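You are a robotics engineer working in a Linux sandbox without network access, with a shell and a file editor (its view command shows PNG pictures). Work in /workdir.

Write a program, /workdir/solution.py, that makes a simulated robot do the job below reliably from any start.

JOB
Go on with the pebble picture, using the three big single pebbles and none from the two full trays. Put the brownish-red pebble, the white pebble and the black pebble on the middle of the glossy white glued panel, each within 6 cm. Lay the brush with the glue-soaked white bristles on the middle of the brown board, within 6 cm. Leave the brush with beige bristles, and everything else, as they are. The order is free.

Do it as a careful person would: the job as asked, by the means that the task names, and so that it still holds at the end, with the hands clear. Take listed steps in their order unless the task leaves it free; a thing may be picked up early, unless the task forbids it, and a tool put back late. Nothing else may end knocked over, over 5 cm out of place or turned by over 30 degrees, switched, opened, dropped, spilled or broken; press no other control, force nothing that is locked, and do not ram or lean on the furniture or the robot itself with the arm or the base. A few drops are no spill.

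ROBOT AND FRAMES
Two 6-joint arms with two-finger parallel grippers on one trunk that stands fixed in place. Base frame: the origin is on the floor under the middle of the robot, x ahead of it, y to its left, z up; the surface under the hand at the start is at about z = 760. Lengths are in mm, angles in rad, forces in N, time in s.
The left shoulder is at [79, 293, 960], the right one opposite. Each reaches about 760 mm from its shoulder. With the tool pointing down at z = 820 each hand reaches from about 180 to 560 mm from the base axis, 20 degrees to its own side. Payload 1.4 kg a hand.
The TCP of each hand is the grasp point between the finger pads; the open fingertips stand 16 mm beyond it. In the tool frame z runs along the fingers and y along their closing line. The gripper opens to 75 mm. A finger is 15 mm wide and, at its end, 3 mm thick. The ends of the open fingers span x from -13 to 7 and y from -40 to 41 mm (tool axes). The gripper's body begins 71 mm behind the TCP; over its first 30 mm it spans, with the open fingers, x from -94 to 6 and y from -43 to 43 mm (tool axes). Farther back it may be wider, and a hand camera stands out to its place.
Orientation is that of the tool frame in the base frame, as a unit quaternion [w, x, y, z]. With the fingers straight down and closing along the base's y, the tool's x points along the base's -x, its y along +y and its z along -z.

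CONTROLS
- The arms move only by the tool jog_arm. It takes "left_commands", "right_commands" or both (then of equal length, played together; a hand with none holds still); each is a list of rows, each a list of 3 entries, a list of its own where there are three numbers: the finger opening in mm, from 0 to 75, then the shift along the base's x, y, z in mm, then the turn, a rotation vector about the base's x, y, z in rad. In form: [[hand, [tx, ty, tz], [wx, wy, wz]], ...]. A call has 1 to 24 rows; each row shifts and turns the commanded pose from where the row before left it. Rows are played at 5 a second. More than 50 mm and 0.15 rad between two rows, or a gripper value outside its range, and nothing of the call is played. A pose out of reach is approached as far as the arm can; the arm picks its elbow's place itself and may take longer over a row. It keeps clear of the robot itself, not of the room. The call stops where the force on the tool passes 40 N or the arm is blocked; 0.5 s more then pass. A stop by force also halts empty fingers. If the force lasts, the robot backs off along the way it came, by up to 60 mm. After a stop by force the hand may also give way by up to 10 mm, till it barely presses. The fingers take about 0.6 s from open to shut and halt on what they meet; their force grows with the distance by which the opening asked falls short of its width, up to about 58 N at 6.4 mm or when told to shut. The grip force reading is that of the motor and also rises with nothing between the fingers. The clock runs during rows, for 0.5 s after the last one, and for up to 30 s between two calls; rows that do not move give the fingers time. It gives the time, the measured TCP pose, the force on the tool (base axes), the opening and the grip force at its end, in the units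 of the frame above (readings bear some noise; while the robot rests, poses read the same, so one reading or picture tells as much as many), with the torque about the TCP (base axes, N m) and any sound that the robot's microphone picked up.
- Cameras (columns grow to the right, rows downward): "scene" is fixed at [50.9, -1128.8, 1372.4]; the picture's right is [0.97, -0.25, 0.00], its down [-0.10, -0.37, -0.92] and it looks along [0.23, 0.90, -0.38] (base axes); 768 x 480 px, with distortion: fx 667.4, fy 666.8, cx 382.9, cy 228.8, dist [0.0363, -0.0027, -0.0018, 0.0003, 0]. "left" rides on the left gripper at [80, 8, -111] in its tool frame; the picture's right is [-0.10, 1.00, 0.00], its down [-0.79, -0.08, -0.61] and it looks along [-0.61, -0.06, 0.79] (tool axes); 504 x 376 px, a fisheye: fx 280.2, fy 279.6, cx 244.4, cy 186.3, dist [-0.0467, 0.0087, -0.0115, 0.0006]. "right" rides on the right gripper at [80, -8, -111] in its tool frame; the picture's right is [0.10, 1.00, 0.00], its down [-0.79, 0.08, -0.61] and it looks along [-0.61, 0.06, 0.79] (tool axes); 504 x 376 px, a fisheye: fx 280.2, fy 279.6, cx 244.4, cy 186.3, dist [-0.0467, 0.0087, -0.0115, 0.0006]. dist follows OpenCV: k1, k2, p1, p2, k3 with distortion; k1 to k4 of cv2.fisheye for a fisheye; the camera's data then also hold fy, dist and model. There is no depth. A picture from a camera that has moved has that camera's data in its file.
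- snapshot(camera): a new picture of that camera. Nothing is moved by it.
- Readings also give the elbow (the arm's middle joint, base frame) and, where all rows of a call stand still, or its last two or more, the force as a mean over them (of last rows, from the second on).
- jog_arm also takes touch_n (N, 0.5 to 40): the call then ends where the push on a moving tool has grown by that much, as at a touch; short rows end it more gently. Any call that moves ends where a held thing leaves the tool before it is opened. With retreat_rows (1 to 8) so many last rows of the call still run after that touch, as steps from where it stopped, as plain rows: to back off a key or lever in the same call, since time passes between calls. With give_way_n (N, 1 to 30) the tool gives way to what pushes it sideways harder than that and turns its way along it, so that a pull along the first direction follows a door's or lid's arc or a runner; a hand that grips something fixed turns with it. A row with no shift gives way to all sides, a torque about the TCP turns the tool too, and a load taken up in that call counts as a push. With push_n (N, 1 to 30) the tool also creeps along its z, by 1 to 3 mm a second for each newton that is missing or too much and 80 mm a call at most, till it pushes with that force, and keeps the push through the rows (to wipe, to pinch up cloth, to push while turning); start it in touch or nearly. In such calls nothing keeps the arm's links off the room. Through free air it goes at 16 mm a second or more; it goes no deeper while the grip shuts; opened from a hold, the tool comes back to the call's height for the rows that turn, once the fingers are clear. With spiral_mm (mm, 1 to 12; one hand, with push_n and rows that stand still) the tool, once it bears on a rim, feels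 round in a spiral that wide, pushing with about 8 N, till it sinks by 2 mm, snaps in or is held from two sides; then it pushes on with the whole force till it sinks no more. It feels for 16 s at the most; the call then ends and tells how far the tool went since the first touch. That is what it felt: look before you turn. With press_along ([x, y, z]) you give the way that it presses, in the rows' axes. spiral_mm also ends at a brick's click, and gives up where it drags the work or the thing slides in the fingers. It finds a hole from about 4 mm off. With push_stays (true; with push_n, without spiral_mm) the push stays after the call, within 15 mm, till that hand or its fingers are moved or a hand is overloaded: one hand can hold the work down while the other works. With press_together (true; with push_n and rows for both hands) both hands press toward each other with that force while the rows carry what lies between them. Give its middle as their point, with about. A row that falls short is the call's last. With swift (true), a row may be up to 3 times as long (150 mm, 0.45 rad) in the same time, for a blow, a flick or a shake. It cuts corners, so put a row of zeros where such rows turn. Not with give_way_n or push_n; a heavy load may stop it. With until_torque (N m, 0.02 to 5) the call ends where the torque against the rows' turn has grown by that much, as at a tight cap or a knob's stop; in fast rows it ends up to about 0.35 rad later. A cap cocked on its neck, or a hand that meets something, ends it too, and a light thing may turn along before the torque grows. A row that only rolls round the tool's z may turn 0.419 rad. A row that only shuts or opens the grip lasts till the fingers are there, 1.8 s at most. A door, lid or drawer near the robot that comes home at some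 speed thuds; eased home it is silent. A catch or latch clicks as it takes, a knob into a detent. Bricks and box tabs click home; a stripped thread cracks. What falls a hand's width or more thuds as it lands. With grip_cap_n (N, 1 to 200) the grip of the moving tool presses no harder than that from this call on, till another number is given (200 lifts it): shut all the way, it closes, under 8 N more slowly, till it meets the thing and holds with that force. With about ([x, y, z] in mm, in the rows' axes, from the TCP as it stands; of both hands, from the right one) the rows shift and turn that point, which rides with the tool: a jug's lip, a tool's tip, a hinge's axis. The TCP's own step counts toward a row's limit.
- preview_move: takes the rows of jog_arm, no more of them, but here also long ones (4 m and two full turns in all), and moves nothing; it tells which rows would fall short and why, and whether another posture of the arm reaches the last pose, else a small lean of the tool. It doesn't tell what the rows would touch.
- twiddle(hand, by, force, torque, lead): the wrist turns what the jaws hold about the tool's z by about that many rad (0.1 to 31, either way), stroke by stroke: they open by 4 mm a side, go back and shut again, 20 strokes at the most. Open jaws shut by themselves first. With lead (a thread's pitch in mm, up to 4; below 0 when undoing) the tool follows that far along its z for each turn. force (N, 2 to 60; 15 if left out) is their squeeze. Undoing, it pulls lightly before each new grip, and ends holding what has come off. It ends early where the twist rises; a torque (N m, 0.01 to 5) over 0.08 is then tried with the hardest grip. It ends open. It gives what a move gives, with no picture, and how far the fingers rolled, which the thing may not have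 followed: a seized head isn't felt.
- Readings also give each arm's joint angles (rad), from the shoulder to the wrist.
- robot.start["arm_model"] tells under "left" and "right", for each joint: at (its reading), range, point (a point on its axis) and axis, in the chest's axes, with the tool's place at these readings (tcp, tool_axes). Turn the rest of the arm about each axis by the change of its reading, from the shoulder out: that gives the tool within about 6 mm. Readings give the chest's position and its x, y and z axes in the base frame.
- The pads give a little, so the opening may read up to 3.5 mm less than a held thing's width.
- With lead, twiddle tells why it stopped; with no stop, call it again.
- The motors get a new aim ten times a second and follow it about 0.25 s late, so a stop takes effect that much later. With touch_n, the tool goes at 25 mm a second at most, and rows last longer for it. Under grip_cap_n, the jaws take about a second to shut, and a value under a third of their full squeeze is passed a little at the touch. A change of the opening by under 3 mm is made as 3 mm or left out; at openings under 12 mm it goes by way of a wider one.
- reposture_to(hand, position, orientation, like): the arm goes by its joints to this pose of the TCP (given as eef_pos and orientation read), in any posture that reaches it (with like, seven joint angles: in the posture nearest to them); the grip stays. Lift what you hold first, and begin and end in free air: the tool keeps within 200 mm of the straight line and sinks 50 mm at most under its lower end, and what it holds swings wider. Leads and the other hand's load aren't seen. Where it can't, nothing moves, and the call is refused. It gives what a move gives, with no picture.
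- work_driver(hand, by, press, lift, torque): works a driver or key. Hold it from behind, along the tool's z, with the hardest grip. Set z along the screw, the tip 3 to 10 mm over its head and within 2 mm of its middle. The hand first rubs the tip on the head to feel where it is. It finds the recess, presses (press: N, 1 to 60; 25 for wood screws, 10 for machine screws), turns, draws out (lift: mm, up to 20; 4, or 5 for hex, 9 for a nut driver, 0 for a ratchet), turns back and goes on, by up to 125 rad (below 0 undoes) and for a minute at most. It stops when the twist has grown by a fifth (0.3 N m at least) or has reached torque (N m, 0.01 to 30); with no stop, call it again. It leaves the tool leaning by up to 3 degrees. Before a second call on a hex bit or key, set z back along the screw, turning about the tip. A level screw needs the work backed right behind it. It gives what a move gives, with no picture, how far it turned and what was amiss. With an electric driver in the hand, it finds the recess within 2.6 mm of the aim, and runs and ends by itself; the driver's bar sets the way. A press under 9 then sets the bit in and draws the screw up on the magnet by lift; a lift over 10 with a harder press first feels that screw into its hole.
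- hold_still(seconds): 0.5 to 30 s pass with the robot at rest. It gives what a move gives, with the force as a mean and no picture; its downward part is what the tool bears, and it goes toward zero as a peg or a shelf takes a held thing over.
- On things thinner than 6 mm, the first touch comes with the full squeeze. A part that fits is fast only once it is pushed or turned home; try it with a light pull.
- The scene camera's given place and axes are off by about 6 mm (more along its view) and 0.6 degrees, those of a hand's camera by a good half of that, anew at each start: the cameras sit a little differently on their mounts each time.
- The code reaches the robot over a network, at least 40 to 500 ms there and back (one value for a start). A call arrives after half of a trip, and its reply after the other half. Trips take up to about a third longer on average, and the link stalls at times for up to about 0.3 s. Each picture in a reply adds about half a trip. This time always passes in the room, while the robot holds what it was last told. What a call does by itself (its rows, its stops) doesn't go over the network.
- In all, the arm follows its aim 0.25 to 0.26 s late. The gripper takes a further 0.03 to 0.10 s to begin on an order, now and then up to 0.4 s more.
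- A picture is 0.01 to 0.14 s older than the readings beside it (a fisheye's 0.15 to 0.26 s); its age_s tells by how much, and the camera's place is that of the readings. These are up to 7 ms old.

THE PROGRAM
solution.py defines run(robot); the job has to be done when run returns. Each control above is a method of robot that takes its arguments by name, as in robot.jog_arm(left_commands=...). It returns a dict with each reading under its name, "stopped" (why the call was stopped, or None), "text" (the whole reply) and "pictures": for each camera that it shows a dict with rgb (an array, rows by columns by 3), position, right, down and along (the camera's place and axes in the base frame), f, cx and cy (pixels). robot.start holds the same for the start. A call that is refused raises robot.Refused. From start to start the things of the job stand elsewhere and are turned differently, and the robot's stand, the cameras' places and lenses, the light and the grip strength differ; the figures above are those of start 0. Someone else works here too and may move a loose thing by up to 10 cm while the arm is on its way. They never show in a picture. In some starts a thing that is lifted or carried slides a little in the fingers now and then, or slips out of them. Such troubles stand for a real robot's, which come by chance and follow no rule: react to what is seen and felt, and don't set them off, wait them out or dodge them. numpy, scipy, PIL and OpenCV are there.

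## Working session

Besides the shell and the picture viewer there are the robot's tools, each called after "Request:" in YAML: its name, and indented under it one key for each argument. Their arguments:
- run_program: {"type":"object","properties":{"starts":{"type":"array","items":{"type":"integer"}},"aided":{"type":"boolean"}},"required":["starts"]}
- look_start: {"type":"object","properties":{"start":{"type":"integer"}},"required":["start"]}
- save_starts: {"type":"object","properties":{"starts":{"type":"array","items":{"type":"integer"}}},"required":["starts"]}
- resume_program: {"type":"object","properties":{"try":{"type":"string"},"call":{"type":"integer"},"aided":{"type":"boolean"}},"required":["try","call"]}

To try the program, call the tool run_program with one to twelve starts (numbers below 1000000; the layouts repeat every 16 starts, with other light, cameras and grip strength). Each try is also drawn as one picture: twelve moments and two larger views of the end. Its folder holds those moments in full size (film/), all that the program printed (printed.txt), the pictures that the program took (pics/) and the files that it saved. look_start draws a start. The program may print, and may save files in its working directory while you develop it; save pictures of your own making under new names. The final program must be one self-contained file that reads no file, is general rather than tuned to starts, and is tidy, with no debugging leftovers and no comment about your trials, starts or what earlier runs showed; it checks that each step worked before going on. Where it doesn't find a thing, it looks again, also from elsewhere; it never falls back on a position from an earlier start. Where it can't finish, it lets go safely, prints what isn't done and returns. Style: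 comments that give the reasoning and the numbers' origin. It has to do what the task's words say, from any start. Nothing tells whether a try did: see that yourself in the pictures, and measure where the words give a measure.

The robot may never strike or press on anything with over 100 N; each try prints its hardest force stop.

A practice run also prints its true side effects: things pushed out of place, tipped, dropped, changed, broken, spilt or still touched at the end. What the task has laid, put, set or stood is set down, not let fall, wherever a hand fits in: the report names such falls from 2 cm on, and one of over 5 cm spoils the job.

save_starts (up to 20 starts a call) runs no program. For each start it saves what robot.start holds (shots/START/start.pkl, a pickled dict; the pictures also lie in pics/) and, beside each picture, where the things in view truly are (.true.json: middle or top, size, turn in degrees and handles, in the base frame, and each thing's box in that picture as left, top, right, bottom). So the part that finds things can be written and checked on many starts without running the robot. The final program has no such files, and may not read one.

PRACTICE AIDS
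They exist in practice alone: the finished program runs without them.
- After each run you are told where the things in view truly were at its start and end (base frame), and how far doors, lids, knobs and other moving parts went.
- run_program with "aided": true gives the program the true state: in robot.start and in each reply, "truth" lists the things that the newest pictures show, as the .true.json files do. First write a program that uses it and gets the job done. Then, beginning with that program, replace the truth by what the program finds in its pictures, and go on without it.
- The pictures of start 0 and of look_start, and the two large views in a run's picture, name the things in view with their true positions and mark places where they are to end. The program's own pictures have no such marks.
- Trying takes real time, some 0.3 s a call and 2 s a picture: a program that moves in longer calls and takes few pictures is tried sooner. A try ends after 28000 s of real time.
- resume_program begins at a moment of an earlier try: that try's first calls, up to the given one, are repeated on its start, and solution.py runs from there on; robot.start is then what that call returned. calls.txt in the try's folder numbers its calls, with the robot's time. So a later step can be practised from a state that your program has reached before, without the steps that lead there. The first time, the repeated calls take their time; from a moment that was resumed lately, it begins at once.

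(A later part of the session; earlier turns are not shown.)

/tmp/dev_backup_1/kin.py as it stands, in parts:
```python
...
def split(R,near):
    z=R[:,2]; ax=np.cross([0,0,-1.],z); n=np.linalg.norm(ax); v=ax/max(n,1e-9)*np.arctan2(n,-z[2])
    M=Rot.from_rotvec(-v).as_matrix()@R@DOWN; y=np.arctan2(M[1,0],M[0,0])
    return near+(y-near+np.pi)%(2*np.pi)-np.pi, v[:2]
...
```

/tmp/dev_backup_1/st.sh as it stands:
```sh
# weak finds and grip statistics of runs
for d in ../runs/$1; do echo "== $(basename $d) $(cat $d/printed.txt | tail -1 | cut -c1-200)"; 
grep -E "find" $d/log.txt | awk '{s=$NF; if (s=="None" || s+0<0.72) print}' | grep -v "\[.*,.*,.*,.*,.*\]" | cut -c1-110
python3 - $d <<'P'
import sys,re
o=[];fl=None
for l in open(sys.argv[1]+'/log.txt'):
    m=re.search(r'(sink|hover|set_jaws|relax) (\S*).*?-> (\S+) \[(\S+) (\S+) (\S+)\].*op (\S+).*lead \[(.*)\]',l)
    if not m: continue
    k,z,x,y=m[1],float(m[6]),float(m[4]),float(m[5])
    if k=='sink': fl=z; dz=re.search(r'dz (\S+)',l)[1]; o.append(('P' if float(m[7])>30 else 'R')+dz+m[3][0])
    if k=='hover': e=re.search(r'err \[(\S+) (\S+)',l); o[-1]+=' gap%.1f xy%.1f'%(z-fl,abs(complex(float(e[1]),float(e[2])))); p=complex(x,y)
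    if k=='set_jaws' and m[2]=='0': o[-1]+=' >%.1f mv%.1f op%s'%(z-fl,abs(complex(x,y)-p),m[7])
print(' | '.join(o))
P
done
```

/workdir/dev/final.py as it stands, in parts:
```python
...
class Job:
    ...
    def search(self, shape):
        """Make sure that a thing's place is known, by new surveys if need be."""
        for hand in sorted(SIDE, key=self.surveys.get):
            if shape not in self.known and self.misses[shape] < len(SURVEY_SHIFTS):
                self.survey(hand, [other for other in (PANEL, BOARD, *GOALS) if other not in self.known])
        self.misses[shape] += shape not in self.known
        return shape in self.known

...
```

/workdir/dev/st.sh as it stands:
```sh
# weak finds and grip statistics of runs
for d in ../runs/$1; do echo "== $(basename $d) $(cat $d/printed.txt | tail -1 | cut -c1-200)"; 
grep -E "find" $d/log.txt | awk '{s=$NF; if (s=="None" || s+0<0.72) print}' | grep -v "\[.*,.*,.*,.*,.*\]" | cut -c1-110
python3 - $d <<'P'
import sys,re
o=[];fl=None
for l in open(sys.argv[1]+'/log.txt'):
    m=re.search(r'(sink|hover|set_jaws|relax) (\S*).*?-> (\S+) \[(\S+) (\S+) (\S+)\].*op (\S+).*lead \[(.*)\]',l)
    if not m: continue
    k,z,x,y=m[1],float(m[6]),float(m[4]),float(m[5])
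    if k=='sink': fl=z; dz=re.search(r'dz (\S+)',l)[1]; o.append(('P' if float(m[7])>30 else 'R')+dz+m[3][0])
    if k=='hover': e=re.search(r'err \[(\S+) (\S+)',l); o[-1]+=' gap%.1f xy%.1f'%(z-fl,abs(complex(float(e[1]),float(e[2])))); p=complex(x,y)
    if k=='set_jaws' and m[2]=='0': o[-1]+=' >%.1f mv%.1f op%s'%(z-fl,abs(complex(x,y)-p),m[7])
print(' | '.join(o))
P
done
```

Request:
run_program:
  starts: [152,151,160,161,162,163]

```text
start 152: the program ran to its end; ended at 436 s after 335 calls; force stops 0; side effects: none; picture: runs/019_start152/film.png
truly, at the start (base frame, mm): large veined round pebble middle [236.0, -129.0, 768.0], turned 102.0 degrees; glued panel top [569.0, -93.0, 768.0], turned 172.0 degrees; large chipped pebble middle [254.0, 51.0, 767.0], turned 132.0 degrees; large veined round pebble middle [262.0, -289.0, 766.0], turned 149.0 degrees; glue brush middle [327.0, 173.0, 764.0], turned -90.0 degrees; brown board top [523.0, 161.0, 768.0], turned 96.0 degrees; small long pebble middle [400.0, -328.0, 766.0], turned -166.0 degrees; small veined angular pebble middle [415.0, -330.0, 767.0], turned 22.0 degrees; veined round pebble middle [391.0, -340.0, 767.0], turned 66.0 degrees; chipped pebble middle [406.0, -340.0, 768.0], turned 111.0 degrees; large angular pebble middle [429.0, -341.0, 771.0], turned -136.0 degrees; long pebble middle [452.0, -330.0, 767.0], turned 14.0 degrees; round pebble middle [400.0, -356.0, 769.0], turned -29.0 degrees; glued panel middle [572.0, -94.0, 764.0], turned 172.0 degrees; paper sheet middle [550.0, -50.0, 760.0], its own corners [[402.0, 55.0, 760.0], [401.0, -155.0, 761.0], [698.0, -155.0, 761.0], [699.0, 55.0, 760.0]], 100% lying open; angular pebble middle [447.0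, -350.0, 768.0], turned 112.0 degrees
truly, at the end (base frame, mm): large veined round pebble middle [572.0, -59.0, 777.0], turned 36.0 degrees; glued panel top [570.0, -93.0, 768.0], turned 172.0 degrees; large chipped pebble middle [593.0, -104.0, 776.0], turned 59.0 degrees; large veined round pebble middle [540.0, -104.0, 774.0], turned -150.0 degrees; glue brush middle [520.0, 166.0, 772.0], turned -61.0 degrees; brown board top [522.0, 160.0, 768.0], turned 96.0 degrees; round pebble middle [395.0, -424.0, 770.0], turned 125.0 degrees; speckled round pebble middle [400.0, -405.0, 767.0], turned 147.0 degrees; small veined round pebble middle [399.0, -387.0, 767.0], turned -80.0 degrees; paint brush middle [385.0, 449.0, 764.0], turned 88.0 degrees; speckled round pebble middle [399.0, -373.0, 767.0], turned -142.0 degrees; speckled round pebble middle [397.0, -446.0, 768.0], turned -159.0 degrees; round pebble middle [400.0, -356.0, 769.0], turned -29.0 degrees; veined round pebble middle [391.0, -340.0, 767.0], turned 66.0 degrees; speckled round pebble middle [415.0, -394.0, 770.0], turned -163.0 degrees; round pebble middle [415.0, -415.0, 768.0], turned -149.0 degrees
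s:l s:r m:brown takefail:white peb m:white m:white m:black takefail:glue brus m:glue  m:glue  m:glue  t=436

start 151: the program ran to its end; ended at 454 s after 323 calls; force stops 0; side effects: none; picture: runs/019_start151/film.png
truly, at the start (base frame, mm): large veined round pebble middle [295.0, 3.0, 768.0], turned 138.0 degrees; glued panel top [562.0, -23.0, 768.0], turned -79.0 degrees; large chipped pebble middle [249.0, 117.0, 767.0], turned -59.0 degrees; large veined round pebble middle [273.0, -54.0, 766.0], turned 81.0 degrees; glue brush middle [323.0, 278.0, 764.0], turned -130.0 degrees; brown board top [547.0, 213.0, 768.0], turned -92.0 degrees; painted board middle [542.0, 213.0, 764.0], turned -92.0 degrees; small long pebble middle [400.0, -278.0, 766.0], turned -166.0 degrees; veined round pebble middle [391.0, -290.0, 767.0], turned 66.0 degrees; paint brush middle [385.0, 499.0, 764.0], turned 88.0 degrees; small veined angular pebble middle [415.0, -280.0, 767.0], turned 22.0 degrees; chipped pebble middle [406.0, -290.0, 768.0], turned 111.0 degrees; round pebble middle [400.0, -306.0, 769.0], turned -29.0 degrees; paper sheet middle [550.0, 0.0, 760.0], its own corners [[402.0, 105.0, 760.0], [401.0, -105.0, 761.0], [698.0, -105.0, 761.0], [699.0, 105.0, 760.0]], 100% lying open; large angular pebble middle [429.0, -291.0, 771.0], turned -136.0 degrees; small veined round pebble middle [390.0, -314.0, 766.0], turned -67.0 degrees
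truly, at the end (base frame, mm): large veined round pebble middle [557.0, 9.0, 777.0], turned 19.0 degrees; glued panel top [562.0, -23.0, 768.0], turned -79.0 degrees; large chipped pebble middle [582.0, -35.0, 776.0], turned -144.0 degrees; large veined round pebble middle [534.0, -34.0, 774.0], turned 26.0 degrees; glue brush middle [549.0, 203.0, 772.0], turned 94.0 degrees; brown board top [547.0, 213.0, 768.0], turned -92.0 degrees; round pebble middle [395.0, -374.0, 770.0], turned 125.0 degrees; speckled round pebble middle [397.0, -396.0, 768.0], turned -159.0 degrees; large long pebble middle [392.0, -431.0, 768.0], turned 97.0 degrees; large angular pebble middle [407.0, -417.0, 770.0], turned 99.0 degrees; speckled round pebble middle [400.0, -355.0, 767.0], turned 147.0 degrees; large long pebble middle [395.0, -458.0, 768.0], turned -49.0 degrees; long pebble middle [413.0, -383.0, 767.0], turned -131.0 degrees; round pebble middle [418.0, -397.0, 768.0], turned -108.0 degrees; round pebble middle [406.0, -449.0, 767.0], turned -37.0 degrees; round pebble middle [415.0, -365.0, 768.0], turned -149.0 degrees
s:l s:r m:brown m:white m:black takefail:glue brus m:glue  m:glue  m:glue  t=454

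start 160: the program ran to its end; ended at 480 s after 287 calls; force stops 0; side effects: none; picture: runs/019_start160/film.png
truly, at the start (base frame, mm): large veined round pebble middle [320.0, -117.0, 768.0], turned -68.0 degrees; glued panel top [521.0, -152.0, 768.0], turned 137.0 degrees; large chipped pebble middle [227.0, 85.0, 767.0], turned -111.0 degrees; large veined round pebble middle [240.0, -167.0, 766.0], turned 148.0 degrees; glue brush middle [299.0, 225.0, 764.0], turned 142.0 degrees; brown board top [488.0, 144.0, 768.0], turned 8.0 degrees; painted board middle [489.0, 139.0, 764.0], turned 8.0 degrees; glued panel middle [523.0, -154.0, 764.0], turned 137.0 degrees; paper sheet middle [550.0, -100.0, 760.0], its own corners [[402.0, 5.0, 760.0], [401.0, -205.0, 761.0], [698.0, -205.0, 761.0], [699.0, 5.0, 760.0]], 100% lying open; veined round pebble middle [391.0, -390.0, 767.0], turned 66.0 degrees; chipped pebble middle [406.0, -390.0, 768.0], turned 111.0 degrees; paint brush middle [385.0, 399.0, 764.0], turned 88.0 degrees; large angular pebble middle [429.0, -391.0, 771.0], turned -136.0 degrees; round pebble middle [400.0, -406.0, 769.0], turned -29.0 degrees; bare panel middle [515.0, 350.0, 764.0], turned -88.0 degrees; angular pebble middle [446.0, -400.0, 768.0], turned 112.0 degrees
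truly, at the end (base frame, mm): large veined round pebble middle [526.0, -124.0, 777.0], turned -165.0 degrees; glued panel top [521.0, -152.0, 768.0], turned 137.0 degrees; large chipped pebble middle [549.0, -173.0, 776.0], turned 179.0 degrees; large veined round pebble middle [497.0, -159.0, 774.0], turned -150.0 degrees; glue brush middle [492.0, 142.0, 772.0], turned 145.0 degrees; brown board top [488.0, 144.0, 768.0], turned 8.0 degrees; paint brush middle [385.0, 399.0, 764.0], turned 88.0 degrees; veined round pebble middle [391.0, -390.0, 767.0], turned 66.0 degrees; round pebble middle [400.0, -406.0, 769.0], turned -29.0 degrees; speckled round pebble middle [399.0, -423.0, 767.0], turned -142.0 degrees; chipped pebble middle [406.0, -390.0, 768.0], turned 111.0 degrees; small veined round pebble middle [399.0, -437.0, 767.0], turned -80.0 degrees; speckled round pebble middle [400.0, -455.0, 767.0], turned 147.0 degrees; round pebble middle [395.0, -474.0, 770.0], turned 125.0 degrees; speckled long pebble middle [412.0, -429.0, 766.0], turned 34.0 degrees; veined angular pebble middle [418.0, -414.0, 767.0], turned 40.0 degrees
s:l s:r m:brown m:white m:black m:glue  t=479

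start 161: the program ran to its end; ended at 428 s after 294 calls; force stops 0; side effects: none; picture: runs/019_start161/film.png
truly, at the start (base frame, mm): large veined round pebble middle [360.0, -96.0, 768.0], turned -125.0 degrees; glued panel top [571.0, -136.0, 768.0], turned -28.0 degrees; large chipped pebble middle [341.0, 18.0, 767.0], turned 102.0 degrees; large veined round pebble middle [244.0, -175.0, 766.0], turned -154.0 degrees; glue brush middle [295.0, 247.0, 764.0], turned 87.0 degrees; brown board top [536.0, 138.0, 768.0], turned -103.0 degrees; paper sheet middle [550.0, -100.0, 760.0], its own corners [[402.0, 5.0, 760.0], [401.0, -205.0, 761.0], [698.0, -205.0, 761.0], [699.0, 5.0, 760.0]], 100% lying open; glued panel middle [568.0, -135.0, 764.0], turned -28.0 degrees; veined round pebble middle [391.0, -390.0, 767.0], turned 66.0 degrees; chipped pebble middle [406.0, -390.0, 768.0], turned 111.0 degrees; large angular pebble middle [429.0, -391.0, 771.0], turned -136.0 degrees; round pebble middle [400.0, -406.0, 769.0], turned -29.0 degrees; speckled chipped pebble middle [463.0, -393.0, 768.0], turned 171.0 degrees; angular pebble middle [446.0, -400.0, 768.0], turned 112.0 degrees; long pebble middle [480.0, -388.0, 767.0], turned 101.0 degrees; speckled angular pebble middle [506.0, -381.0, 768.0], turned -110.0 degrees
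truly, at the end (base frame, mm): large veined round pebble middle [578.0, -105.0, 777.0], turned -165.0 degrees; glued panel top [571.0, -136.0, 768.0], turned -28.0 degrees; large chipped pebble middle [595.0, -153.0, 776.0], turned 30.0 degrees; large veined round pebble middle [543.0, -141.0, 774.0], turned -163.0 degrees; glue brush middle [526.0, 131.0, 772.0], turned 81.0 degrees; brown board top [536.0, 138.0, 768.0], turned -103.0 degrees; paint brush middle [385.0, 399.0, 764.0], turned 88.0 degrees; veined round pebble middle [391.0, -390.0, 767.0], turned 66.0 degrees; round pebble middle [400.0, -406.0, 769.0], turned -29.0 degrees; speckled round pebble middle [399.0, -423.0, 767.0], turned -142.0 degrees; chipped pebble middle [406.0, -390.0, 768.0], turned 111.0 degrees; small veined round pebble middle [399.0, -437.0, 767.0], turned -80.0 degrees; speckled round pebble middle [400.0, -455.0, 767.0], turned 147.0 degrees; round pebble middle [395.0, -474.0, 770.0], turned 125.0 degrees; speckled long pebble middle [412.0, -429.0, 766.0], turned 34.0 degrees; veined angular pebble middle [418.0, -414.0, 767.0], turned 40.0 degrees
s:l s:r m:brown m:white m:black m:glue  t=428

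start 162: the program ran to its end; ended at 407 s after 306 calls; force stops 0; side effects: none; picture: runs/019_start162/film.png
truly, at the start (base frame, mm): large veined round pebble middle [250.0, -9.0, 768.0], turned -140.0 degrees; glued panel top [482.0, -98.0, 768.0], turned 135.0 degrees; large chipped pebble middle [305.0, 12.0, 767.0], turned -134.0 degrees; large veined round pebble middle [182.0, -146.0, 766.0], turned 53.0 degrees; glue brush middle [241.0, 160.0, 764.0], turned -110.0 degrees; brown board top [559.0, 167.0, 768.0], turned -101.0 degrees; glued panel middle [484.0, -100.0, 764.0], turned 135.0 degrees; painted board middle [554.0, 168.0, 764.0], turned -101.0 degrees; veined round pebble middle [391.0, -340.0, 767.0], turned 66.0 degrees; chipped pebble middle [406.0, -340.0, 768.0], turned 111.0 degrees; large angular pebble middle [429.0, -341.0, 771.0], turned -136.0 degrees; round pebble middle [400.0, -356.0, 769.0], turned -29.0 degrees; paper sheet middle [550.0, -50.0, 760.0], its own corners [[402.0, 55.0, 760.0], [401.0, -155.0, 760.0], [698.0, -155.0, 761.0], [699.0, 55.0, 760.0]], 100% lying open; veined angular pebble middle [418.0, -364.0, 767.0], turned 40.0 degrees; angular pebble middle [447.0, -350.0, 768.0], turned 112.0 degrees; speckled round pebble middle [399.0, -373.0, 767.0], turned -142.0 degrees
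truly, at the end (base frame, mm): large veined round pebble middle [487.0, -65.0, 777.0], turned -162.0 degrees; glued panel top [482.0, -98.0, 768.0], turned 135.0 degrees; large chipped pebble middle [505.0, -109.0, 776.0], turned 155.0 degrees; large veined round pebble middle [466.0, -106.0, 774.0], turned 45.0 degrees; glue brush middle [555.0, 164.0, 772.0], turned -16.0 degrees; brown board top [559.0, 167.0, 768.0], turned -101.0 degrees; small chipped pebble middle [390.0, -395.0, 766.0], turned -116.0 degrees; round pebble middle [395.0, -424.0, 770.0], turned 125.0 degrees; small veined round pebble middle [399.0, -387.0, 767.0], turned -80.0 degrees; speckled round pebble middle [400.0, -405.0, 767.0], turned 147.0 degrees; speckled round pebble middle [399.0, -373.0, 767.0], turned -142.0 degrees; round pebble middle [400.0, -356.0, 769.0], turned -29.0 degrees; speckled round pebble middle [397.0, -446.0, 768.0], turned -159.0 degrees; paint brush middle [385.0, 449.0, 764.0], turned 88.0 degrees; speckled round pebble middle [415.0, -394.0, 770.0], turned -163.0 degrees; speckled long pebble middle [412.0, -379.0, 766.0], turned 34.0 degrees
s:l s:r m:brown m:white takefail:black peb m:black m:black m:glue  t=406

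start 163: the program ran to its end; ended at 477 s after 295 calls; force stops 0; side effects: none; picture: runs/019_start163/film.png
truly, at the start (base frame, mm): large veined round pebble middle [313.0, -28.0, 768.0], turned -154.0 degrees; glued panel top [495.0, -122.0, 768.0], turned -36.0 degrees; large chipped pebble middle [356.0, 56.0, 767.0], turned -1.0 degrees; large veined round pebble middle [226.0, -119.0, 766.0], turned 99.0 degrees; glue brush middle [291.0, 308.0, 764.0], turned 93.0 degrees; brown board top [493.0, 148.0, 768.0], turned 96.0 degrees; painted board middle [498.0, 149.0, 764.0], turned 96.0 degrees; bare panel middle [515.0, 400.0, 764.0], turned -88.0 degrees; glued panel middle [493.0, -120.0, 764.0], turned -36.0 degrees; paint brush middle [385.0, 449.0, 764.0], turned 88.0 degrees; paper sheet middle [550.0, -50.0, 760.0], its own corners [[402.0, 55.0, 760.0], [402.0, -155.0, 760.0], [699.0, -155.0, 761.0], [699.0, 55.0, 760.0]], 100% lying open; lid middle [680.0, 360.0, 806.0], turned -90.0 degrees; chipped pebble middle [406.0, -340.0, 768.0], turned 111.0 degrees; unpainted slat middle [480.0, 550.0, 764.0], turned -89.0 degrees; large angular pebble middle [429.0, -341.0, 771.0], turned -136.0 degrees; red paint pot middle [680.0, 360.0, 784.0], turned -90.0 degrees
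truly, at the end (base frame, mm): large veined round pebble middle [502.0, -92.0, 777.0], turned -167.0 degrees; glued panel top [495.0, -122.0, 768.0], turned -36.0 degrees; large chipped pebble middle [516.0, -137.0, 776.0], turned -32.0 degrees; large veined round pebble middle [468.0, -127.0, 774.0], turned 27.0 degrees; glue brush middle [494.0, 140.0, 772.0], turned 86.0 degrees; brown board top [493.0, 148.0, 768.0], turned 96.0 degrees; round pebble middle [395.0, -424.0, 770.0], turned 125.0 degrees; paint brush middle [385.0, 449.0, 764.0], turned 88.0 degrees; speckled round pebble middle [400.0, -405.0, 767.0], turned 147.0 degrees; small veined round pebble middle [399.0, -387.0, 767.0], turned -80.0 degrees; speckled round pebble middle [400.0, -373.0, 767.0], turned -142.0 degrees; round pebble middle [400.0, -356.0, 769.0], turned -29.0 degrees; speckled round pebble middle [397.0, -446.0, 768.0], turned -159.0 degrees; veined round pebble middle [391.0, -340.0, 767.0], turned 66.0 degrees; speckled round pebble middle [415.0, -394.0, 770.0], turned -163.0 degrees; round pebble middle [415.0, -415.0, 768.0], turned -149.0 degrees
s:l s:r m:brown m:white m:black m:glue  t=476
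```

```bash
cd /workdir/dev; bash st.sh '019*' 2>&1 | cut -c1-400; for s in 152 151 162; do echo "=== $s"; grep -n -B12 -A3 "TAKE FAILED" ../runs/019_start$s/log.txt | cut -c1-190; done
```

```text
== 019_start151 s:l s:r m:brown m:white m:black takefail:glue brus m:glue  m:glue  m:glue  t=454
 332.3 #233   find glue brush [28] 760.0 (321+277j) => None
 348.8 #244   find glue brush [30] 760.0 (321+277j) => 441.2 156.6 yaw 268  score 0.20
P-5.0T gap3.1 xy1.3 >4.3 mv1.1 op22.4 | R7.6F | P-6.1T gap1.5 xy1.5 >1.7 mv1.3 op21.4 | R6.5F | P-4.4T gap2.1 xy1.4 >2.4 mv1.9 op20.8 | R6.8F | P4.2T gap2.0 xy0.4 >4.3 mv2.0 op13.4 | R6.6F
== 019_start152 s:l s:r m:brown takefail:white peb m:white m:white m:black takefail:glue brus m:glue  m:glue  m:glue  t=436
 177.3 #111   find white pebble [20] 760.0 (252+50j) => 252.1 48.7 yaw 121  score 0.58
 198.1 #123   find white pebble [22] 760.0 (252+50j) => 252.9 49.2 yaw 121  score 0.70
 204.7 #130   find white pebble [23] 760.0 (253+49j) => 253.8 48.3 yaw 121  score 0.57
 337.1 #247   find glue brush [31] 760.0 (326+174j) => 325.4 225.8 yaw 269  score 0.22
P-0.4T gap3.3 xy2.3 >3.7 mv1.8 op22.6 | R5.7F | P-1.2T gap2.1 xy0.9 >2.0 mv2.1 op23.0 | R7.3F | P-1.4T gap4.3 xy0.2 >5.7 mv1.4 op21.1 | R7.1F | P1.5T gap1.0 xy1.8 >0.9 mv0.8 op14.4 | R7.3F
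== 019_start160 s:l s:r m:brown m:white m:black m:glue  t=479
P-2.3T gap4.3 xy1.5 >5.3 mv0.6 op22.2 | R7.2F | P-3.8T gap2.7 xy3.4 >3.7 mv1.2 op21.4 | R6.9F | P-0.4T gap3.5 xy1.6 >4.0 mv1.1 op20.6 | R4.8F | P1.1T gap2.0 xy0.4 >2.4 mv1.1 op13.4 | R5.9F
== 019_start161 s:l s:r m:brown m:white m:black m:glue  t=428
P-1.8T gap3.2 xy1.2 >3.2 mv0.4 op22.2 | R4.7F | P-1.5T gap1.3 xy1.7 >1.8 mv1.6 op21.2 | R5.4F | P0.9T gap3.1 xy1.8 >3.5 mv1.7 op20.8 | R7.5F | P0.8T gap0.9 xy2.6 >0.8 mv0.4 op13.2 | R6.0F
== 019_start162 s:l s:r m:brown m:white takefail:black peb m:black m:black m:glue  t=406
 233.5 #164   find black pebble [24] 760.0 (178-146j) => None
 257.2 #183   find black pebble [27] 760.0 (179-147j) => 178.1 -145.3 yaw 76  score 0.30
P-4.4T gap3.9 xy1.1 >3.2 mv1.0 op22.2 | R6.0F | P-4.9T gap3.7 xy1.1 >3.5 mv0.8 op21.2 | R5.8F | P-1.4T gap2.9 xy1.6 >4.1 mv3.0 op21.5 | R6.7F | P1.6T gap3.4 xy0.7 >3.4 mv0.2 op13.0 | R6.2F
== 019_start163 s:l s:r m:brown m:white m:black m:glue  t=476
P-5.2T gap3.0 xy1.6 >3.1 mv1.2 op22.2 | R6.8F | P-5.8T gap2.5 xy1.1 >2.4 mv1.5 op21.4 | R6.0F | P-3.1T gap3.5 xy2.3 >4.0 mv1.3 op21.1 | R5.8F | P4.4T gap2.3 xy3.4 >3.2 mv0.5 op13.3 | R6.3F
=== 152
84- 165.0 #102 INSPECT  white pebble 
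85- 171.6 #103     r move err [-1.3 -0.7 3.5] n 1 -> True [251.6 47.2 859.7] (110 1 0) op 74.9 gf 0 lead [1.3 0.8 -3.6]
86- 171.6 #105     look 19
87- 171.6 #105   find white pebble [19] 760.0 (253+48j) => 252.5 49.6 yaw 121  score 0.87
88- 175.3 #107     r set_jaws 48.0 n 2 -> None [252.6 48.0 858.8] (110 1 0) op 47.2 gf 0 lead [0.3 -0.0 -2.7]
89- 175.3 #108     r can_come_down err [0.1 -1.6 80.3] n 1 -> True [252.6 48.0 858.8] (110 1 0) op 47.2 gf 0 lead [0.3 -0.0 -2.7]
90- 175.3 #108 TAKE  white pebble  
91- 177.3 #109     r move err [0.5 2.1 6.5] n 1 -> True [253.0 51.7 817.0] (110 0 0) op 47.2 gf 0 lead [-0.4 -2.0 -6.7]
92- 177.3 #111     look 20
93- 177.3 #111   find white pebble [20] 760.0 (252+50j) => 252.1 48.7 yaw 121  score 0.58
94- 179.8 #113     r set_jaws 61.2 n 2 -> None [252.8 51.1 816.0] (110 0 0) op 60.8 gf 0 lead [-0.2 -1.4 -5.6]
95- 181.7 #114     r move err [-1.0 -3.3 -7.7] n 1 -> True [251.8 47.8 844.3] (110 -1 1) op 60.8 gf 0 lead [1.0 3.3 8.1]
96: 181.7 #114 TAKE FAILED
97- 181.7 #114 MOVE white pebble
98- 181.7 #114 INSPECT  glued panel 
99- 183.9 #116     r set_jaws 75.0 n 2 -> None [251.4 48.1 844.7] (110 -1 1) op 74.9 gf 0 lead [1.4 3.0 7.7]
--
175- 322.9 #237 INSPECT  glue brush 
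176- 330.3 #239     l move err [0.4 0.3 -1.3] n 2 -> True [325.8 198.8 902.7] (-89 0 0) op 74.9 gf 0 lead [-0.4 -0.3 1.3]
177- 330.3 #241     look 30
178- 330.3 #241   find glue brush [30] 760.0 (325+171j) => 326.0 173.5 yaw 268  score 0.88
179- 334.7 #243     l set_jaws 38.0 n 2 -> None [325.9 199.1 902.7] (-90 0 0) op 37.1 gf 0 lead [-0.5 -0.6 1.3]
180- 334.7 #244     l can_come_down err [-0.1 29.0 124.9] n 1 -> True [325.9 199.1 902.7] (-90 0 0) op 37.1 gf 0 lead [-0.5 -0.6 1.3]
181- 334.7 #244 TAKE  glue brush  
182- 337.1 #245     l move err [2.9 0.3 3.7] n 1 -> True [328.8 170.5 813.5] (-91 8 1) op 37.1 gf 0 lead [-2.8 -0.4 -3.7]
183- 337.1 #247     look 31
184- 337.1 #247   find glue brush [31] 760.0 (326+174j) => 325.4 225.8 yaw 269  score 0.22
185- 339.6 #249     l set_jaws 51.1 n 2 -> None [327.9 170.8 812.9] (-91 8 1) op 51.1 gf 0 lead [-1.9 -0.7 -3.0]
186- 341.5 #250     l move err [-2.4 2.5 -4.0] n 1 -> True [325.5 173.3 844.9] (-91 7 0) op 51.1 gf 0 lead [2.3 -2.5 4.0]
187: 341.5 #250 TAKE FAILED
188- 341.5 #250 MOVE glue brush
189- 341.5 #250 INSPECT  brown board 
190- 343.7 #252     l set_jaws 75.0 n 2 -> None [325.6 173.4 845.3] (-91 7 0) op 74.9 gf 0 lead [2.2 -2.6 3.6]
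=== 151
154- 318.9 #224 INSPECT  glue brush 
155- 325.6 #225     l move err [-0.8 -0.2 -1.1] n 1 -> True [304.7 256.0 903.0] (49 0 0) op 74.9 gf 0 lead [0.7 0.2 1.2]
156- 325.6 #227     look 27
157- 325.6 #227   find glue brush [27] 760.0 (323+278j) => 321.4 276.8 yaw 229  score 0.93
158- 329.7 #229     l set_jaws 38.0 n 2 -> None [304.8 255.6 903.2] (49 0 0) op 37.1 gf 0 lead [0.6 0.7 1.0]
159- 329.7 #230     l can_come_down err [-13.4 -17.5 126.2] n 1 -> True [304.8 255.6 903.2] (49 0 0) op 37.1 gf 0 lead [0.6 0.7 1.0]
160- 329.7 #230 TAKE  glue brush  
161- 332.3 #231     l move err [1.9 -0.4 3.3] n 1 -> True [320.1 272.6 812.3] (50 0 -1) op 37.1 gf 0 lead [-1.8 0.4 -3.2]
162- 332.3 #233     look 28
163- 332.3 #233   find glue brush [28] 760.0 (321+277j) => None
164- 335.5 #235     l set_jaws 51.1 n 2 -> None [319.8 272.9 811.8] (50 0 -1) op 50.9 gf 0 lead [-1.5 0.1 -2.7]
165- 337.4 #236     l move err [-3.9 -0.3 -4.8] n 1 -> True [315.9 272.6 843.0] (50 0 0) op 50.9 gf 0 lead [3.7 0.3 4.6]
166: 337.4 #236 TAKE FAILED
167- 337.4 #236 MOVE glue brush
168- 337.4 #236 INSPECT  brown board 
169- 339.8 #238     l set_jaws 75.0 n 2 -> None [315.9 272.7 843.2] (50 0 0) op 74.9 gf 0 lead [3.7 0.2 4.4]
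=== 162
118- 223.4 #155 INSPECT  black pebble 
119- 227.9 #156     r move err [0.4 -2.0 -0.8] n 1 -> True [211.5 -144.2 878.5] (11 -16 0) op 75.0 gf 0 lead [-0.4 2.0 0.8]
120- 227.9 #158     look 23
121- 227.9 #158   find black pebble [23] 760.0 (181-148j) => 178.2 -146.3 yaw 62  score 0.83
122- 231.1 #160     r set_jaws 48.0 n 2 -> None [210.6 -143.2 879.0] (10 -16 0) op 48.0 gf 0 lead [0.5 1.0 0.3]
123- 231.1 #161     r can_come_down err [28.6 3.0 99.8] n 1 -> True [210.6 -143.2 879.0] (10 -16 0) op 48.0 gf 0 lead [0.5 1.0 0.3]
124- 231.1 #161 TAKE  black pebble  
125- 233.5 #162     r move err [1.8 -0.6 2.4] n 1 -> True [183.9 -146.8 813.7] (3 -15 0) op 48.0 gf 0 lead [-1.7 0.6 -2.4]
126- 233.5 #164     look 24
127- 233.5 #164   find black pebble [24] 760.0 (178-146j) => None
128- 236.2 #166     r set_jaws 62.0 n 2 -> None [182.7 -147.2 813.3] (3 -15 0) op 62.0 gf 0 lead [-0.6 1.0 -2.0]
129- 238.2 #167     r move err [-2.5 -2.2 -3.1] n 1 -> True [180.2 -149.4 846.2] (2 -16 0) op 62.0 gf 0 lead [2.5 2.2 3.1]
130: 238.2 #167 TAKE FAILED
131- 238.2 #167 MOVE black pebble
132- 238.2 #167 INSPECT  glued panel 
133- 240.6 #169     r set_jaws 75.0 n 2 -> None [180.7 -149.1 847.5] (2 -16 -1) op 75.0 gf 0 lead [2.0 2.0 1.8]
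```

View /workdir/runs/019_start152/film.png

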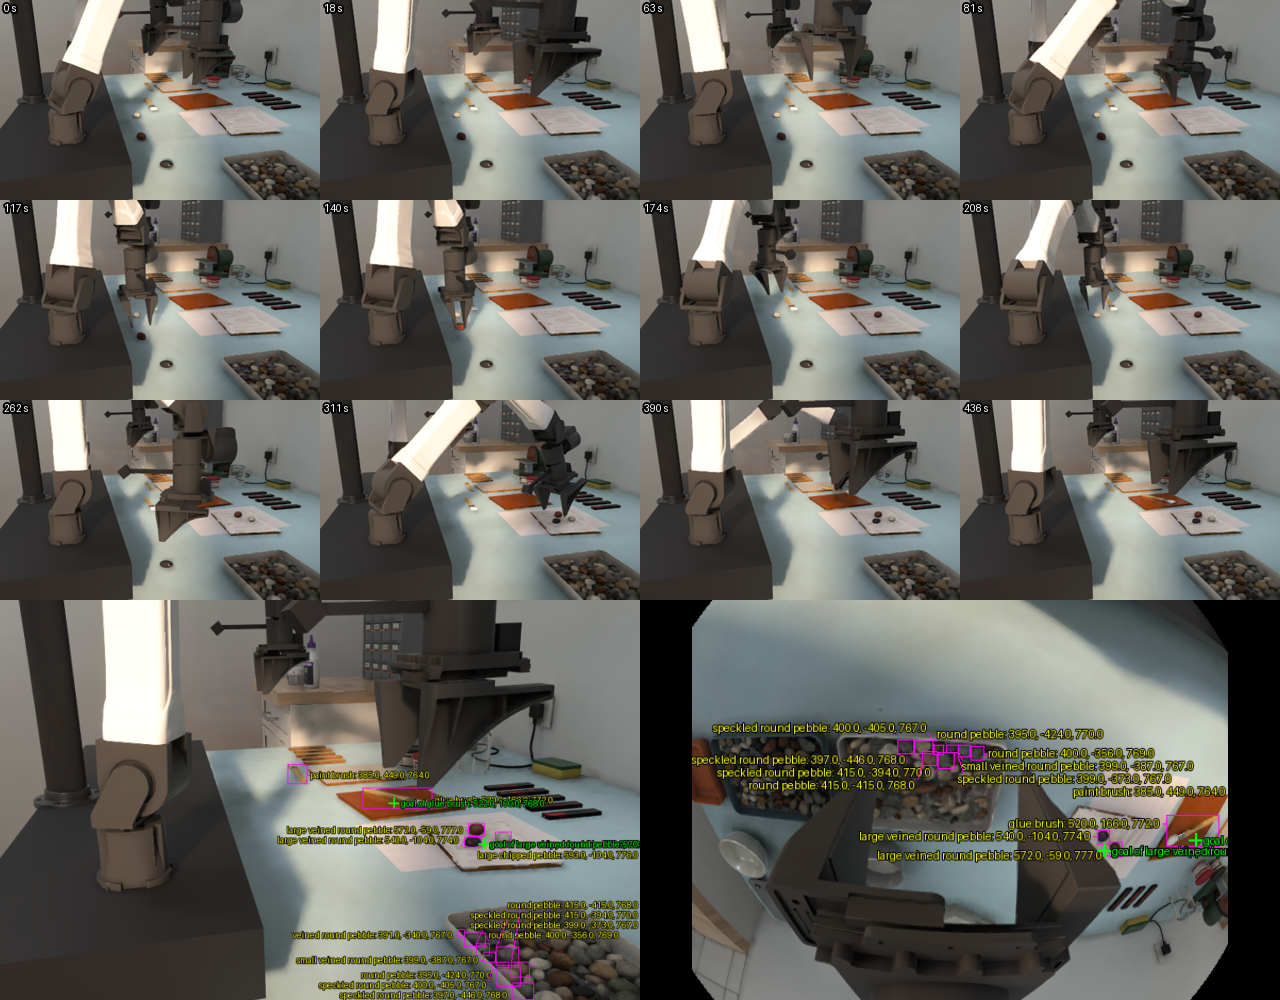

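```bash
cd /workdir/dev; cat > d18.py <<'E'
import glob,re,numpy as np
rows=[]
for d in sorted(glob.glob('../runs/01[0-9]_*')+glob.glob('../runs/02*')):
    try: L=open(d+'/log.txt').read().splitlines()
    except: continue
    what=None;intake=False
    for i,l in enumerate(L):
        if ' TAKE ' in l and 'FAILED' not in l: what=l.split('TAKE')[1].strip(); intake=True
        if 'DELIVER' in l: intake=False
        m=re.search(r' ([lr]) sink dz (\S+) .*-> (\S+) \[(\S+) (\S+) (\S+)\] \((\S+) (\S+) (\S+)\) op (\S+)',l)
        if m and intake and float(m[10])>30 and m[3]=='True' and i+1<len(L) and 'ease_down' not in L[i+1] and 'relax' not in L[i+1][:25] or (m and intake and float(m[10])>30 and m[3]=='True' and i+2<len(L) and 'hover' in L[i+2]):
            gap=1 if 'brush' in what else 2.5
            rows.append((d[8:],m[1],what[:5],float(m[2])+gap,float(m[4]),float(m[5]),m[7],m[8],m[9]))
for h in 'lr':
    for w in ('brown','white','black','glue '):
        v=np.array([r[3] for r in rows if r[1]==h and r[2]==w])
        if len(v): print(h,w,len(v),'median %.1f'%np.median(v),np.round(np.sort(v),1))
for r in rows:
    if r[3]>3.5: print(r)
E
python d18.py
```

```text
l brown 3 median 1.6 [-2.9  1.6  4.4]
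l white 1 median 2.0 [2.]
l black 2 median 2.0 [1.3 2.7]
l glue  44 median 2.5 [-1.9 -1.3 -0.9 -0.5  0.4  0.5  0.8  0.8  1.3  1.3  1.4  1.5  1.6  1.8
  1.9  1.9  2.1  2.1  2.2  2.2  2.4  2.5  2.5  2.6  2.6  2.6  2.8  2.8
  2.9  3.   3.1  3.3  3.3  3.4  3.4  3.5  3.7  3.9  4.2  4.7  4.8  4.8
  5.2  5.4]
r brown 48 median -1.4 [-4.3 -3.4 -3.3 -3.3 -3.2 -2.8 -2.8 -2.7 -2.7 -2.5 -2.5 -2.5 -2.3 -2.3
 -2.3 -2.  -2.  -1.9 -1.9 -1.8 -1.6 -1.6 -1.6 -1.5 -1.4 -1.2 -1.1 -1.
 -0.6 -0.5 -0.4 -0.3  0.   0.1  0.2  0.3  0.5  0.7  0.8  0.9  1.   1.2
  1.3  1.5  1.6  1.8  2.1  3.2]
r white 44 median -1.3 [-4.7 -3.7 -3.6 -3.6 -3.5 -3.4 -3.3 -3.3 -3.2 -2.8 -2.8 -2.7 -2.6 -2.5
 -2.4 -2.2 -2.1 -1.8 -1.5 -1.5 -1.3 -1.3 -1.3 -1.2 -1.2 -1.1 -0.9 -0.8
 -0.7 -0.5 -0.3 -0.2  0.   0.2  0.2  0.3  0.5  0.5  0.6  0.6  1.   1.3
  1.7  2.5]
r black 46 median -0.4 [-3.9 -3.6 -3.2 -3.  -3.  -2.4 -2.4 -2.1 -2.  -1.9 -1.9 -1.8 -1.6 -1.6
 -1.4 -1.2 -0.9 -0.8 -0.8 -0.7 -0.6 -0.5 -0.5 -0.4 -0.3  0.   0.1  0.2
  0.3  0.3  0.4  0.4  0.8  1.1  1.1  1.2  1.3  1.4  1.5  1.6  1.6  1.7
  2.1  3.   3.2  3.4]
('010_start104', 'l', 'glue ', 3.7, 292.7, 84.7, '-88', '8', '0')
('011_start115', 'l', 'glue ', 3.9, 286.6, 312.8, '-86', '0', '0')
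('011_start118', 'l', 'glue ', 4.8, 271.7, 259.5, '-21', '-8', '0')
('014_start141', 'l', 'glue ', 4.8, 271.0, 297.4, '-47', '-8', '0')
('014_start142', 'l', 'glue ', 4.2, 408.0, 191.1, '-56', '9', '1')
('016_start151', 'l', 'brown', 4.4, 313.4, 244.8, '26', '8', '-1')
('016_start151', 'l', 'glue ', 4.7, 298.0, 288.7, '44', '16', '-1')
('019_start151', 'l', 'glue ', 5.2, 256.5, 228.9, '50', '0', '0')
('019_start163', 'l', 'glue ', 5.4, 285.5, 312.2, '-86', '0', '0')
```

```bash
cd /workdir/dev; cat ed.py x_resume.py; grep -n "TAKE\|MOVE\|find glue" ../runs/016_start152/log.txt | sed -n 1,60p | cut -c1-150; grep -h TRACE ../runs/019*/log.txt | cut -c1-200 | head -30
```

```text
def sub(f,pairs):
    s=open(f).read()
    for a,b in pairs:
        assert s.count(a)==1,(f,a,s.count(a))
        s=s.replace(a,b)
    open(f,'w').write(s)
def between(f,a,b,new):
    s=open(f).read(); i=s.index(a); j=s.index(b,i) if b else len(s)
    open(f,'w').write(s[:i]+new+s[j:])

_run2=run
def run(robot):
    class R:
        Refused=robot.Refused
        def __getattr__(s,k): return getattr(robot,k)
    r=R(); st=dict(robot.jog_arm(left_commands=[[75,[0,0,0],[0,0,0]]]*3,right_commands=[[75,[0,0,0],[0,0,0]]]*3))
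    st['pictures']={h:robot.snapshot(camera=h)['pictures'][h] for h in SIDE}
    r.start=st
    _i0=Job.__init__
    def i2(self,rb): _i0(self,rb); self.handled.update(GOALS)
    Job.__init__=i2
    _run2(r)
17:  30.0 # 15   find glued panel [0, 1, 2, 3, 4, 5, 6] 760.0 None => 567.5 -96.2 yaw 82  score 0.80
22:  30.0 # 15   find glue brush [0, 1, 2, 3, 4, 5, 6] 760.0 None => 326.7 172.9 yaw 268 (382 407 0.69)  score 0.85
39:  82.5 # 30   find glued panel [7, 8, 9, 10, 11, 12, 13] 760.0 None => 568.7 -94.8 yaw 82  score 0.85
44:  82.5 # 30   find glue brush [7, 8, 9, 10, 11, 12, 13] 760.0 None => 326.2 170.8 yaw 270  score 0.87
45:  82.5 # 30 MOVE brownish-red pebble
49: 101.5 # 32   find glued panel [14] 760.0 (569-95j) => 563.5 -93.5 yaw 82  score 0.83
56: 111.8 # 37 TAKE  brownish-red pebble  
79: 158.9 # 78 MOVE brownish-red pebble
83: 162.2 # 80   find glued panel [19] 760.0 (564-93j) => 563.7 -95.1 yaw 82  score 0.80
90: 169.2 # 85 TAKE  brownish-red pebble  
113: 203.6 #118 MOVE white pebble
117: 206.5 #120   find glued panel [23] 760.0 (564-95j) => 566.7 -96.7 yaw 82  score 0.81
124: 216.2 #125 TAKE  white pebble  
144: 257.4 #161 MOVE white pebble
148: 259.9 #163   find glued panel [27] 760.0 (567-97j) => 565.1 -97.1 yaw 83  score 0.84
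155: 268.1 #168 TAKE  white pebble  
177: 313.9 #211 MOVE black pebble
181: 316.4 #213   find glued panel [31] 760.0 (565-97j) => 564.6 -92.9 yaw 82  score 0.83
188: 325.4 #218 TAKE  black pebble  
208: 363.9 #251 MOVE black pebble
212: 365.9 #253   find glued panel [35] 760.0 (565-93j) => 564.8 -93.4 yaw 82  score 0.83
219: 373.6 #258 TAKE  black pebble  
241: 416.6 #300 MOVE glue brush
251: 429.6 #306   find glue brush [40] 760.0 (326+171j) => 326.0 172.7 yaw 268  score 0.86
254: 433.2 #309 TAKE  glue brush  
257: 435.5 #311   find glue brush [41] 760.0 (326+173j) => 402.9 212.4 yaw 271  score 0.38
261: 442.2 #315 TAKE FAILED
262: 442.2 #315 MOVE glue brush
271: 458.8 #323   find glue brush [43] 760.0 (326+173j) => 403.3 216.2 yaw 271  score 0.87
272: 458.8 #323 MOVE glue brush
280: 464.9 #327   find glue brush [45] 760.0 (403+216j) => 404.3 215.1 yaw 270  score 0.86
283: 468.4 #330 TAKE  glue brush  
286: 470.7 #332   find glue brush [46] 760.0 (404+215j) => 403.6 214.5 yaw 270  score 0.64
291: 486.5 #346 TAKE FAILED
292: 486.5 #346 MOVE glue brush
301: 493.8 #352   find glue brush [48] 760.0 (404+214j) => 403.8 214.7 yaw 270  score 0.88
304: 498.4 #355 TAKE  glue brush  
307: 500.7 #357   find glue brush [49] 760.0 (404+215j) => 405.3 214.8 yaw 272 EDGE score 0.54
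312: 515.4 #370 TAKE FAILED
313: 515.4 #370 MOVE glue brush
322: 528.5 #377   find glue brush [51] 760.0 (404+215j) => 404.0 211.1 yaw 271  score 0.85
325: 532.7 #380 TAKE  glue brush  
328: 535.0 #382   find glue brush [52] 760.0 (404+211j) => 403.8 213.8 yaw 271 (403 260 0.60)  score 0.77
333: 550.5 #396 TAKE FAILED
343: 564.6 #403   find glued panel [54] 760.0 (565-93j) => 563.2 -93.8 yaw 82 (587 -71 0.60)  score 0.79
356: 571.8 #409 MOVE glue brush
366: 586.5 #415   find glue brush [59] 760.0 (404+214j) => 404.0 212.7 yaw 271  score 0.86
369: 591.2 #418 TAKE  glue brush  
372: 594.0 #420   find glue brush [60] 760.0 (404+213j) => 402.9 210.8 yaw 271 (404 262 0.71)  score 0.84
377: 609.6 #434 TAKE FAILED
378: 609.6 #434 MOVE glue brush
387: 619.2 #440   find glue brush [62] 760.0 (403+211j) => 403.9 212.7 yaw 272 (454 317 0.67)  score 0.85
390: 623.0 #443 TAKE  glue brush  
393: 625.8 #445   find glue brush [63] 760.0 (404+213j) => 403.7 213.3 yaw 271  score 0.61
398: 640.5 #458 TAKE FAILED
399: 640.5 #458 MOVE glue brush
408: 654.2 #465   find glue brush [65] 760.0 (404+213j) => 404.5 215.8 yaw 270  score 0.88
411: 658.0 #468 TAKE  glue brush  
414: 660.6 #470   find glue brush [66] 760.0 (405+216j) => 404.3 215.9 yaw 270  score 0.70
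419: 676.1 #484 TAKE FAILED
 163.4 # 94     TRACE 33.8/-6.7 29.0/-6.9 25.2/-8.1 20.5/-8.4 15.3/-8.2 9.6/-7.5 7.6/-8.7 6.3/-9.3 2.4/-7.5 2.1/-9.2 -0.1/-9.0
 234.4 #154     TRACE 31.7/-4.4 30.2/-7.7 26.2/-8.7 21.1/-8.6 15.9/-8.4 10.7/-8.2 6.5/-7.7 6.2/-9.3 3.7/-8.8 1.9/-9.0 -0.3/-8.8
 300.4 #211     TRACE 34.7/-7.2 30.8/-8.3 25.7/-8.2 19.9/-7.4 15.2/-7.8 10.1/-7.7 6.8/-7.7 5.5/-8.4 1.6/-6.6 0.4/-7.3
 413.1 #294     TRACE 29.0/-7.0 24.2/-7.2 19.8/-7.8 14.3/-7.3 9.4/-7.2 6.6/-7.6 5.0/-8.0 1.7/-6.7 1.4/-8.4 1.3/-10.3 1.2/-12.2
 155.0 # 91     TRACE 31.7/-4.8 29.5/-7.7 24.5/-7.7 19.5/-7.7 14.5/-7.8 9.9/-7.9 5.7/-7.0 3.5/-6.8 3.2/-8.6 0.6/-8.0
 246.1 #168     TRACE 33.3/-6.6 30.4/-8.8 26.3/-9.7 21.1/-9.5 14.8/-8.2 9.3/-7.6 7.3/-8.8 6.4/-9.8 3.3/-8.7 2.0/-9.4 -0.1/-9.3
 305.5 #224     TRACE 31.9/-5.0 29.8/-8.0 25.1/-8.3 20.2/-8.5 14.1/-7.3 10.1/-8.0 7.1/-8.4 4.6/-7.9 3.8/-9.1 1.5/-8.8 -0.2/-9.1
 400.6 #306     TRACE 31.4/-4.3 28.1/-6.0 24.1/-7.0 19.0/-6.9 15.1/-8.1 8.7/-6.7 7.3/-8.1 5.0/-7.8 3.1/-8.0 0.2/-7.1
 185.4 # 90     TRACE 32.9/-5.9 29.5/-7.6 24.5/-7.6 19.0/-7.1 15.0/-8.1 10.2/-8.3 7.2/-8.7 4.2/-7.6 0.1/-5.5
 264.6 #143     TRACE 32.9/-6.0 30.7/-8.9 24.1/-7.2 20.4/-8.5 15.5/-8.6 9.6/-7.7 6.9/-8.3 5.0/-8.4 3.1/-8.5 1.2/-8.6 -0.6/-8.8
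 349.5 #202     TRACE 32.8/-5.8 29.5/-7.5 25.0/-8.0 19.3/-7.4 15.1/-8.2 10.0/-8.1 8.0/-9.5 4.8/-8.9 3.0/-9.1 1.0/-9.2 -1.9/-8.2
 434.0 #258     TRACE 33.7/-6.9 26.9/-5.2 25.0/-8.4 19.4/-7.8 14.3/-7.7 9.1/-7.2 5.9/-7.0 4.4/-7.5 2.2/-7.4 -0.7/-6.5
 161.9 # 91     TRACE 34.0/-7.4 29.4/-7.7 24.2/-7.5 19.2/-7.4 13.8/-7.0 8.4/-6.3 4.7/-5.3 3.8/-6.5 2.3/-7.0 1.4/-8.1 -1.0/-7.7
 238.3 #152     TRACE 34.6/-7.8 27.4/-5.5 25.8/-9.0 19.6/-7.7 13.8/-7.0 10.0/-7.8 5.4/-6.5 3.4/-6.5 3.8/-8.9 0.2/-7.2
 306.9 #207     TRACE 32.4/-5.5 29.3/-7.5 25.4/-8.6 18.5/-6.8 14.0/-7.3 9.8/-7.8 7.5/-8.8 4.8/-8.1 2.7/-8.0 0.9/-8.1
 385.7 #265     TRACE 32.9/-5.4 29.8/-7.2 24.5/-6.8 19.3/-6.6 13.7/-6.1 8.7/-5.7 6.0/-5.9 3.0/-5.0 1.4/-5.3 0.2/-6.1
 148.9 # 90     TRACE 31.2/-4.1 28.2/-6.1 23.3/-6.2 18.9/-6.8 13.6/-6.5 9.1/-6.6 6.0/-6.5 3.4/-5.9 1.6/-6.1 -0.3/-6.2
 211.3 #144     TRACE 33.3/-6.3 28.6/-6.6 23.1/-6.1 18.7/-6.7 13.7/-6.7 8.6/-6.1 5.8/-6.2 4.6/-7.0 2.6/-7.0 -0.0/-6.4
 301.0 #221     TRACE 33.4/-6.4 28.4/-6.4 24.2/-7.2 18.9/-6.9 13.0/-6.0 9.1/-6.5 6.7/-7.1 4.5/-6.9 1.9/-6.3 0.3/-6.7
 370.0 #277     TRACE 32.7/-5.7 28.9/-6.9 24.3/-7.3 19.8/-7.9 15.6/-8.7 10.5/-8.6 6.2/-7.8 3.2/-6.8 3.2/-8.8 3.0/-10.6 2.2/-11.8
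 175.4 # 92     TRACE 33.5/-6.6 29.0/-7.1 23.5/-6.6 17.7/-5.8 13.3/-6.4 8.9/-6.5 6.8/-7.4 4.6/-7.2 3.2/-7.8 1.3/-7.8 -1.4/-7.1
 257.8 #152     TRACE 33.4/-6.4 30.6/-8.7 24.4/-7.5 20.0/-8.0 15.0/-8.1 8.5/-6.6 6.0/-6.9 4.7/-7.6 3.5/-8.5 1.0/-7.9
 340.4 #210     TRACE 32.8/-5.9 28.9/-7.0 24.8/-8.0 19.5/-7.7 14.9/-8.0 9.5/-7.6 5.8/-7.1 3.7/-7.0 1.1/-6.3 -0.1/-7.1
 430.2 #266     TRACE 30.9/-3.7 28.3/-6.0 22.3/-5.1 17.0/-4.7 14.1/-6.8 8.5/-5.9 6.3/-6.6 4.1/-6.4 1.8/-6.1 -0.4/-5.9
```

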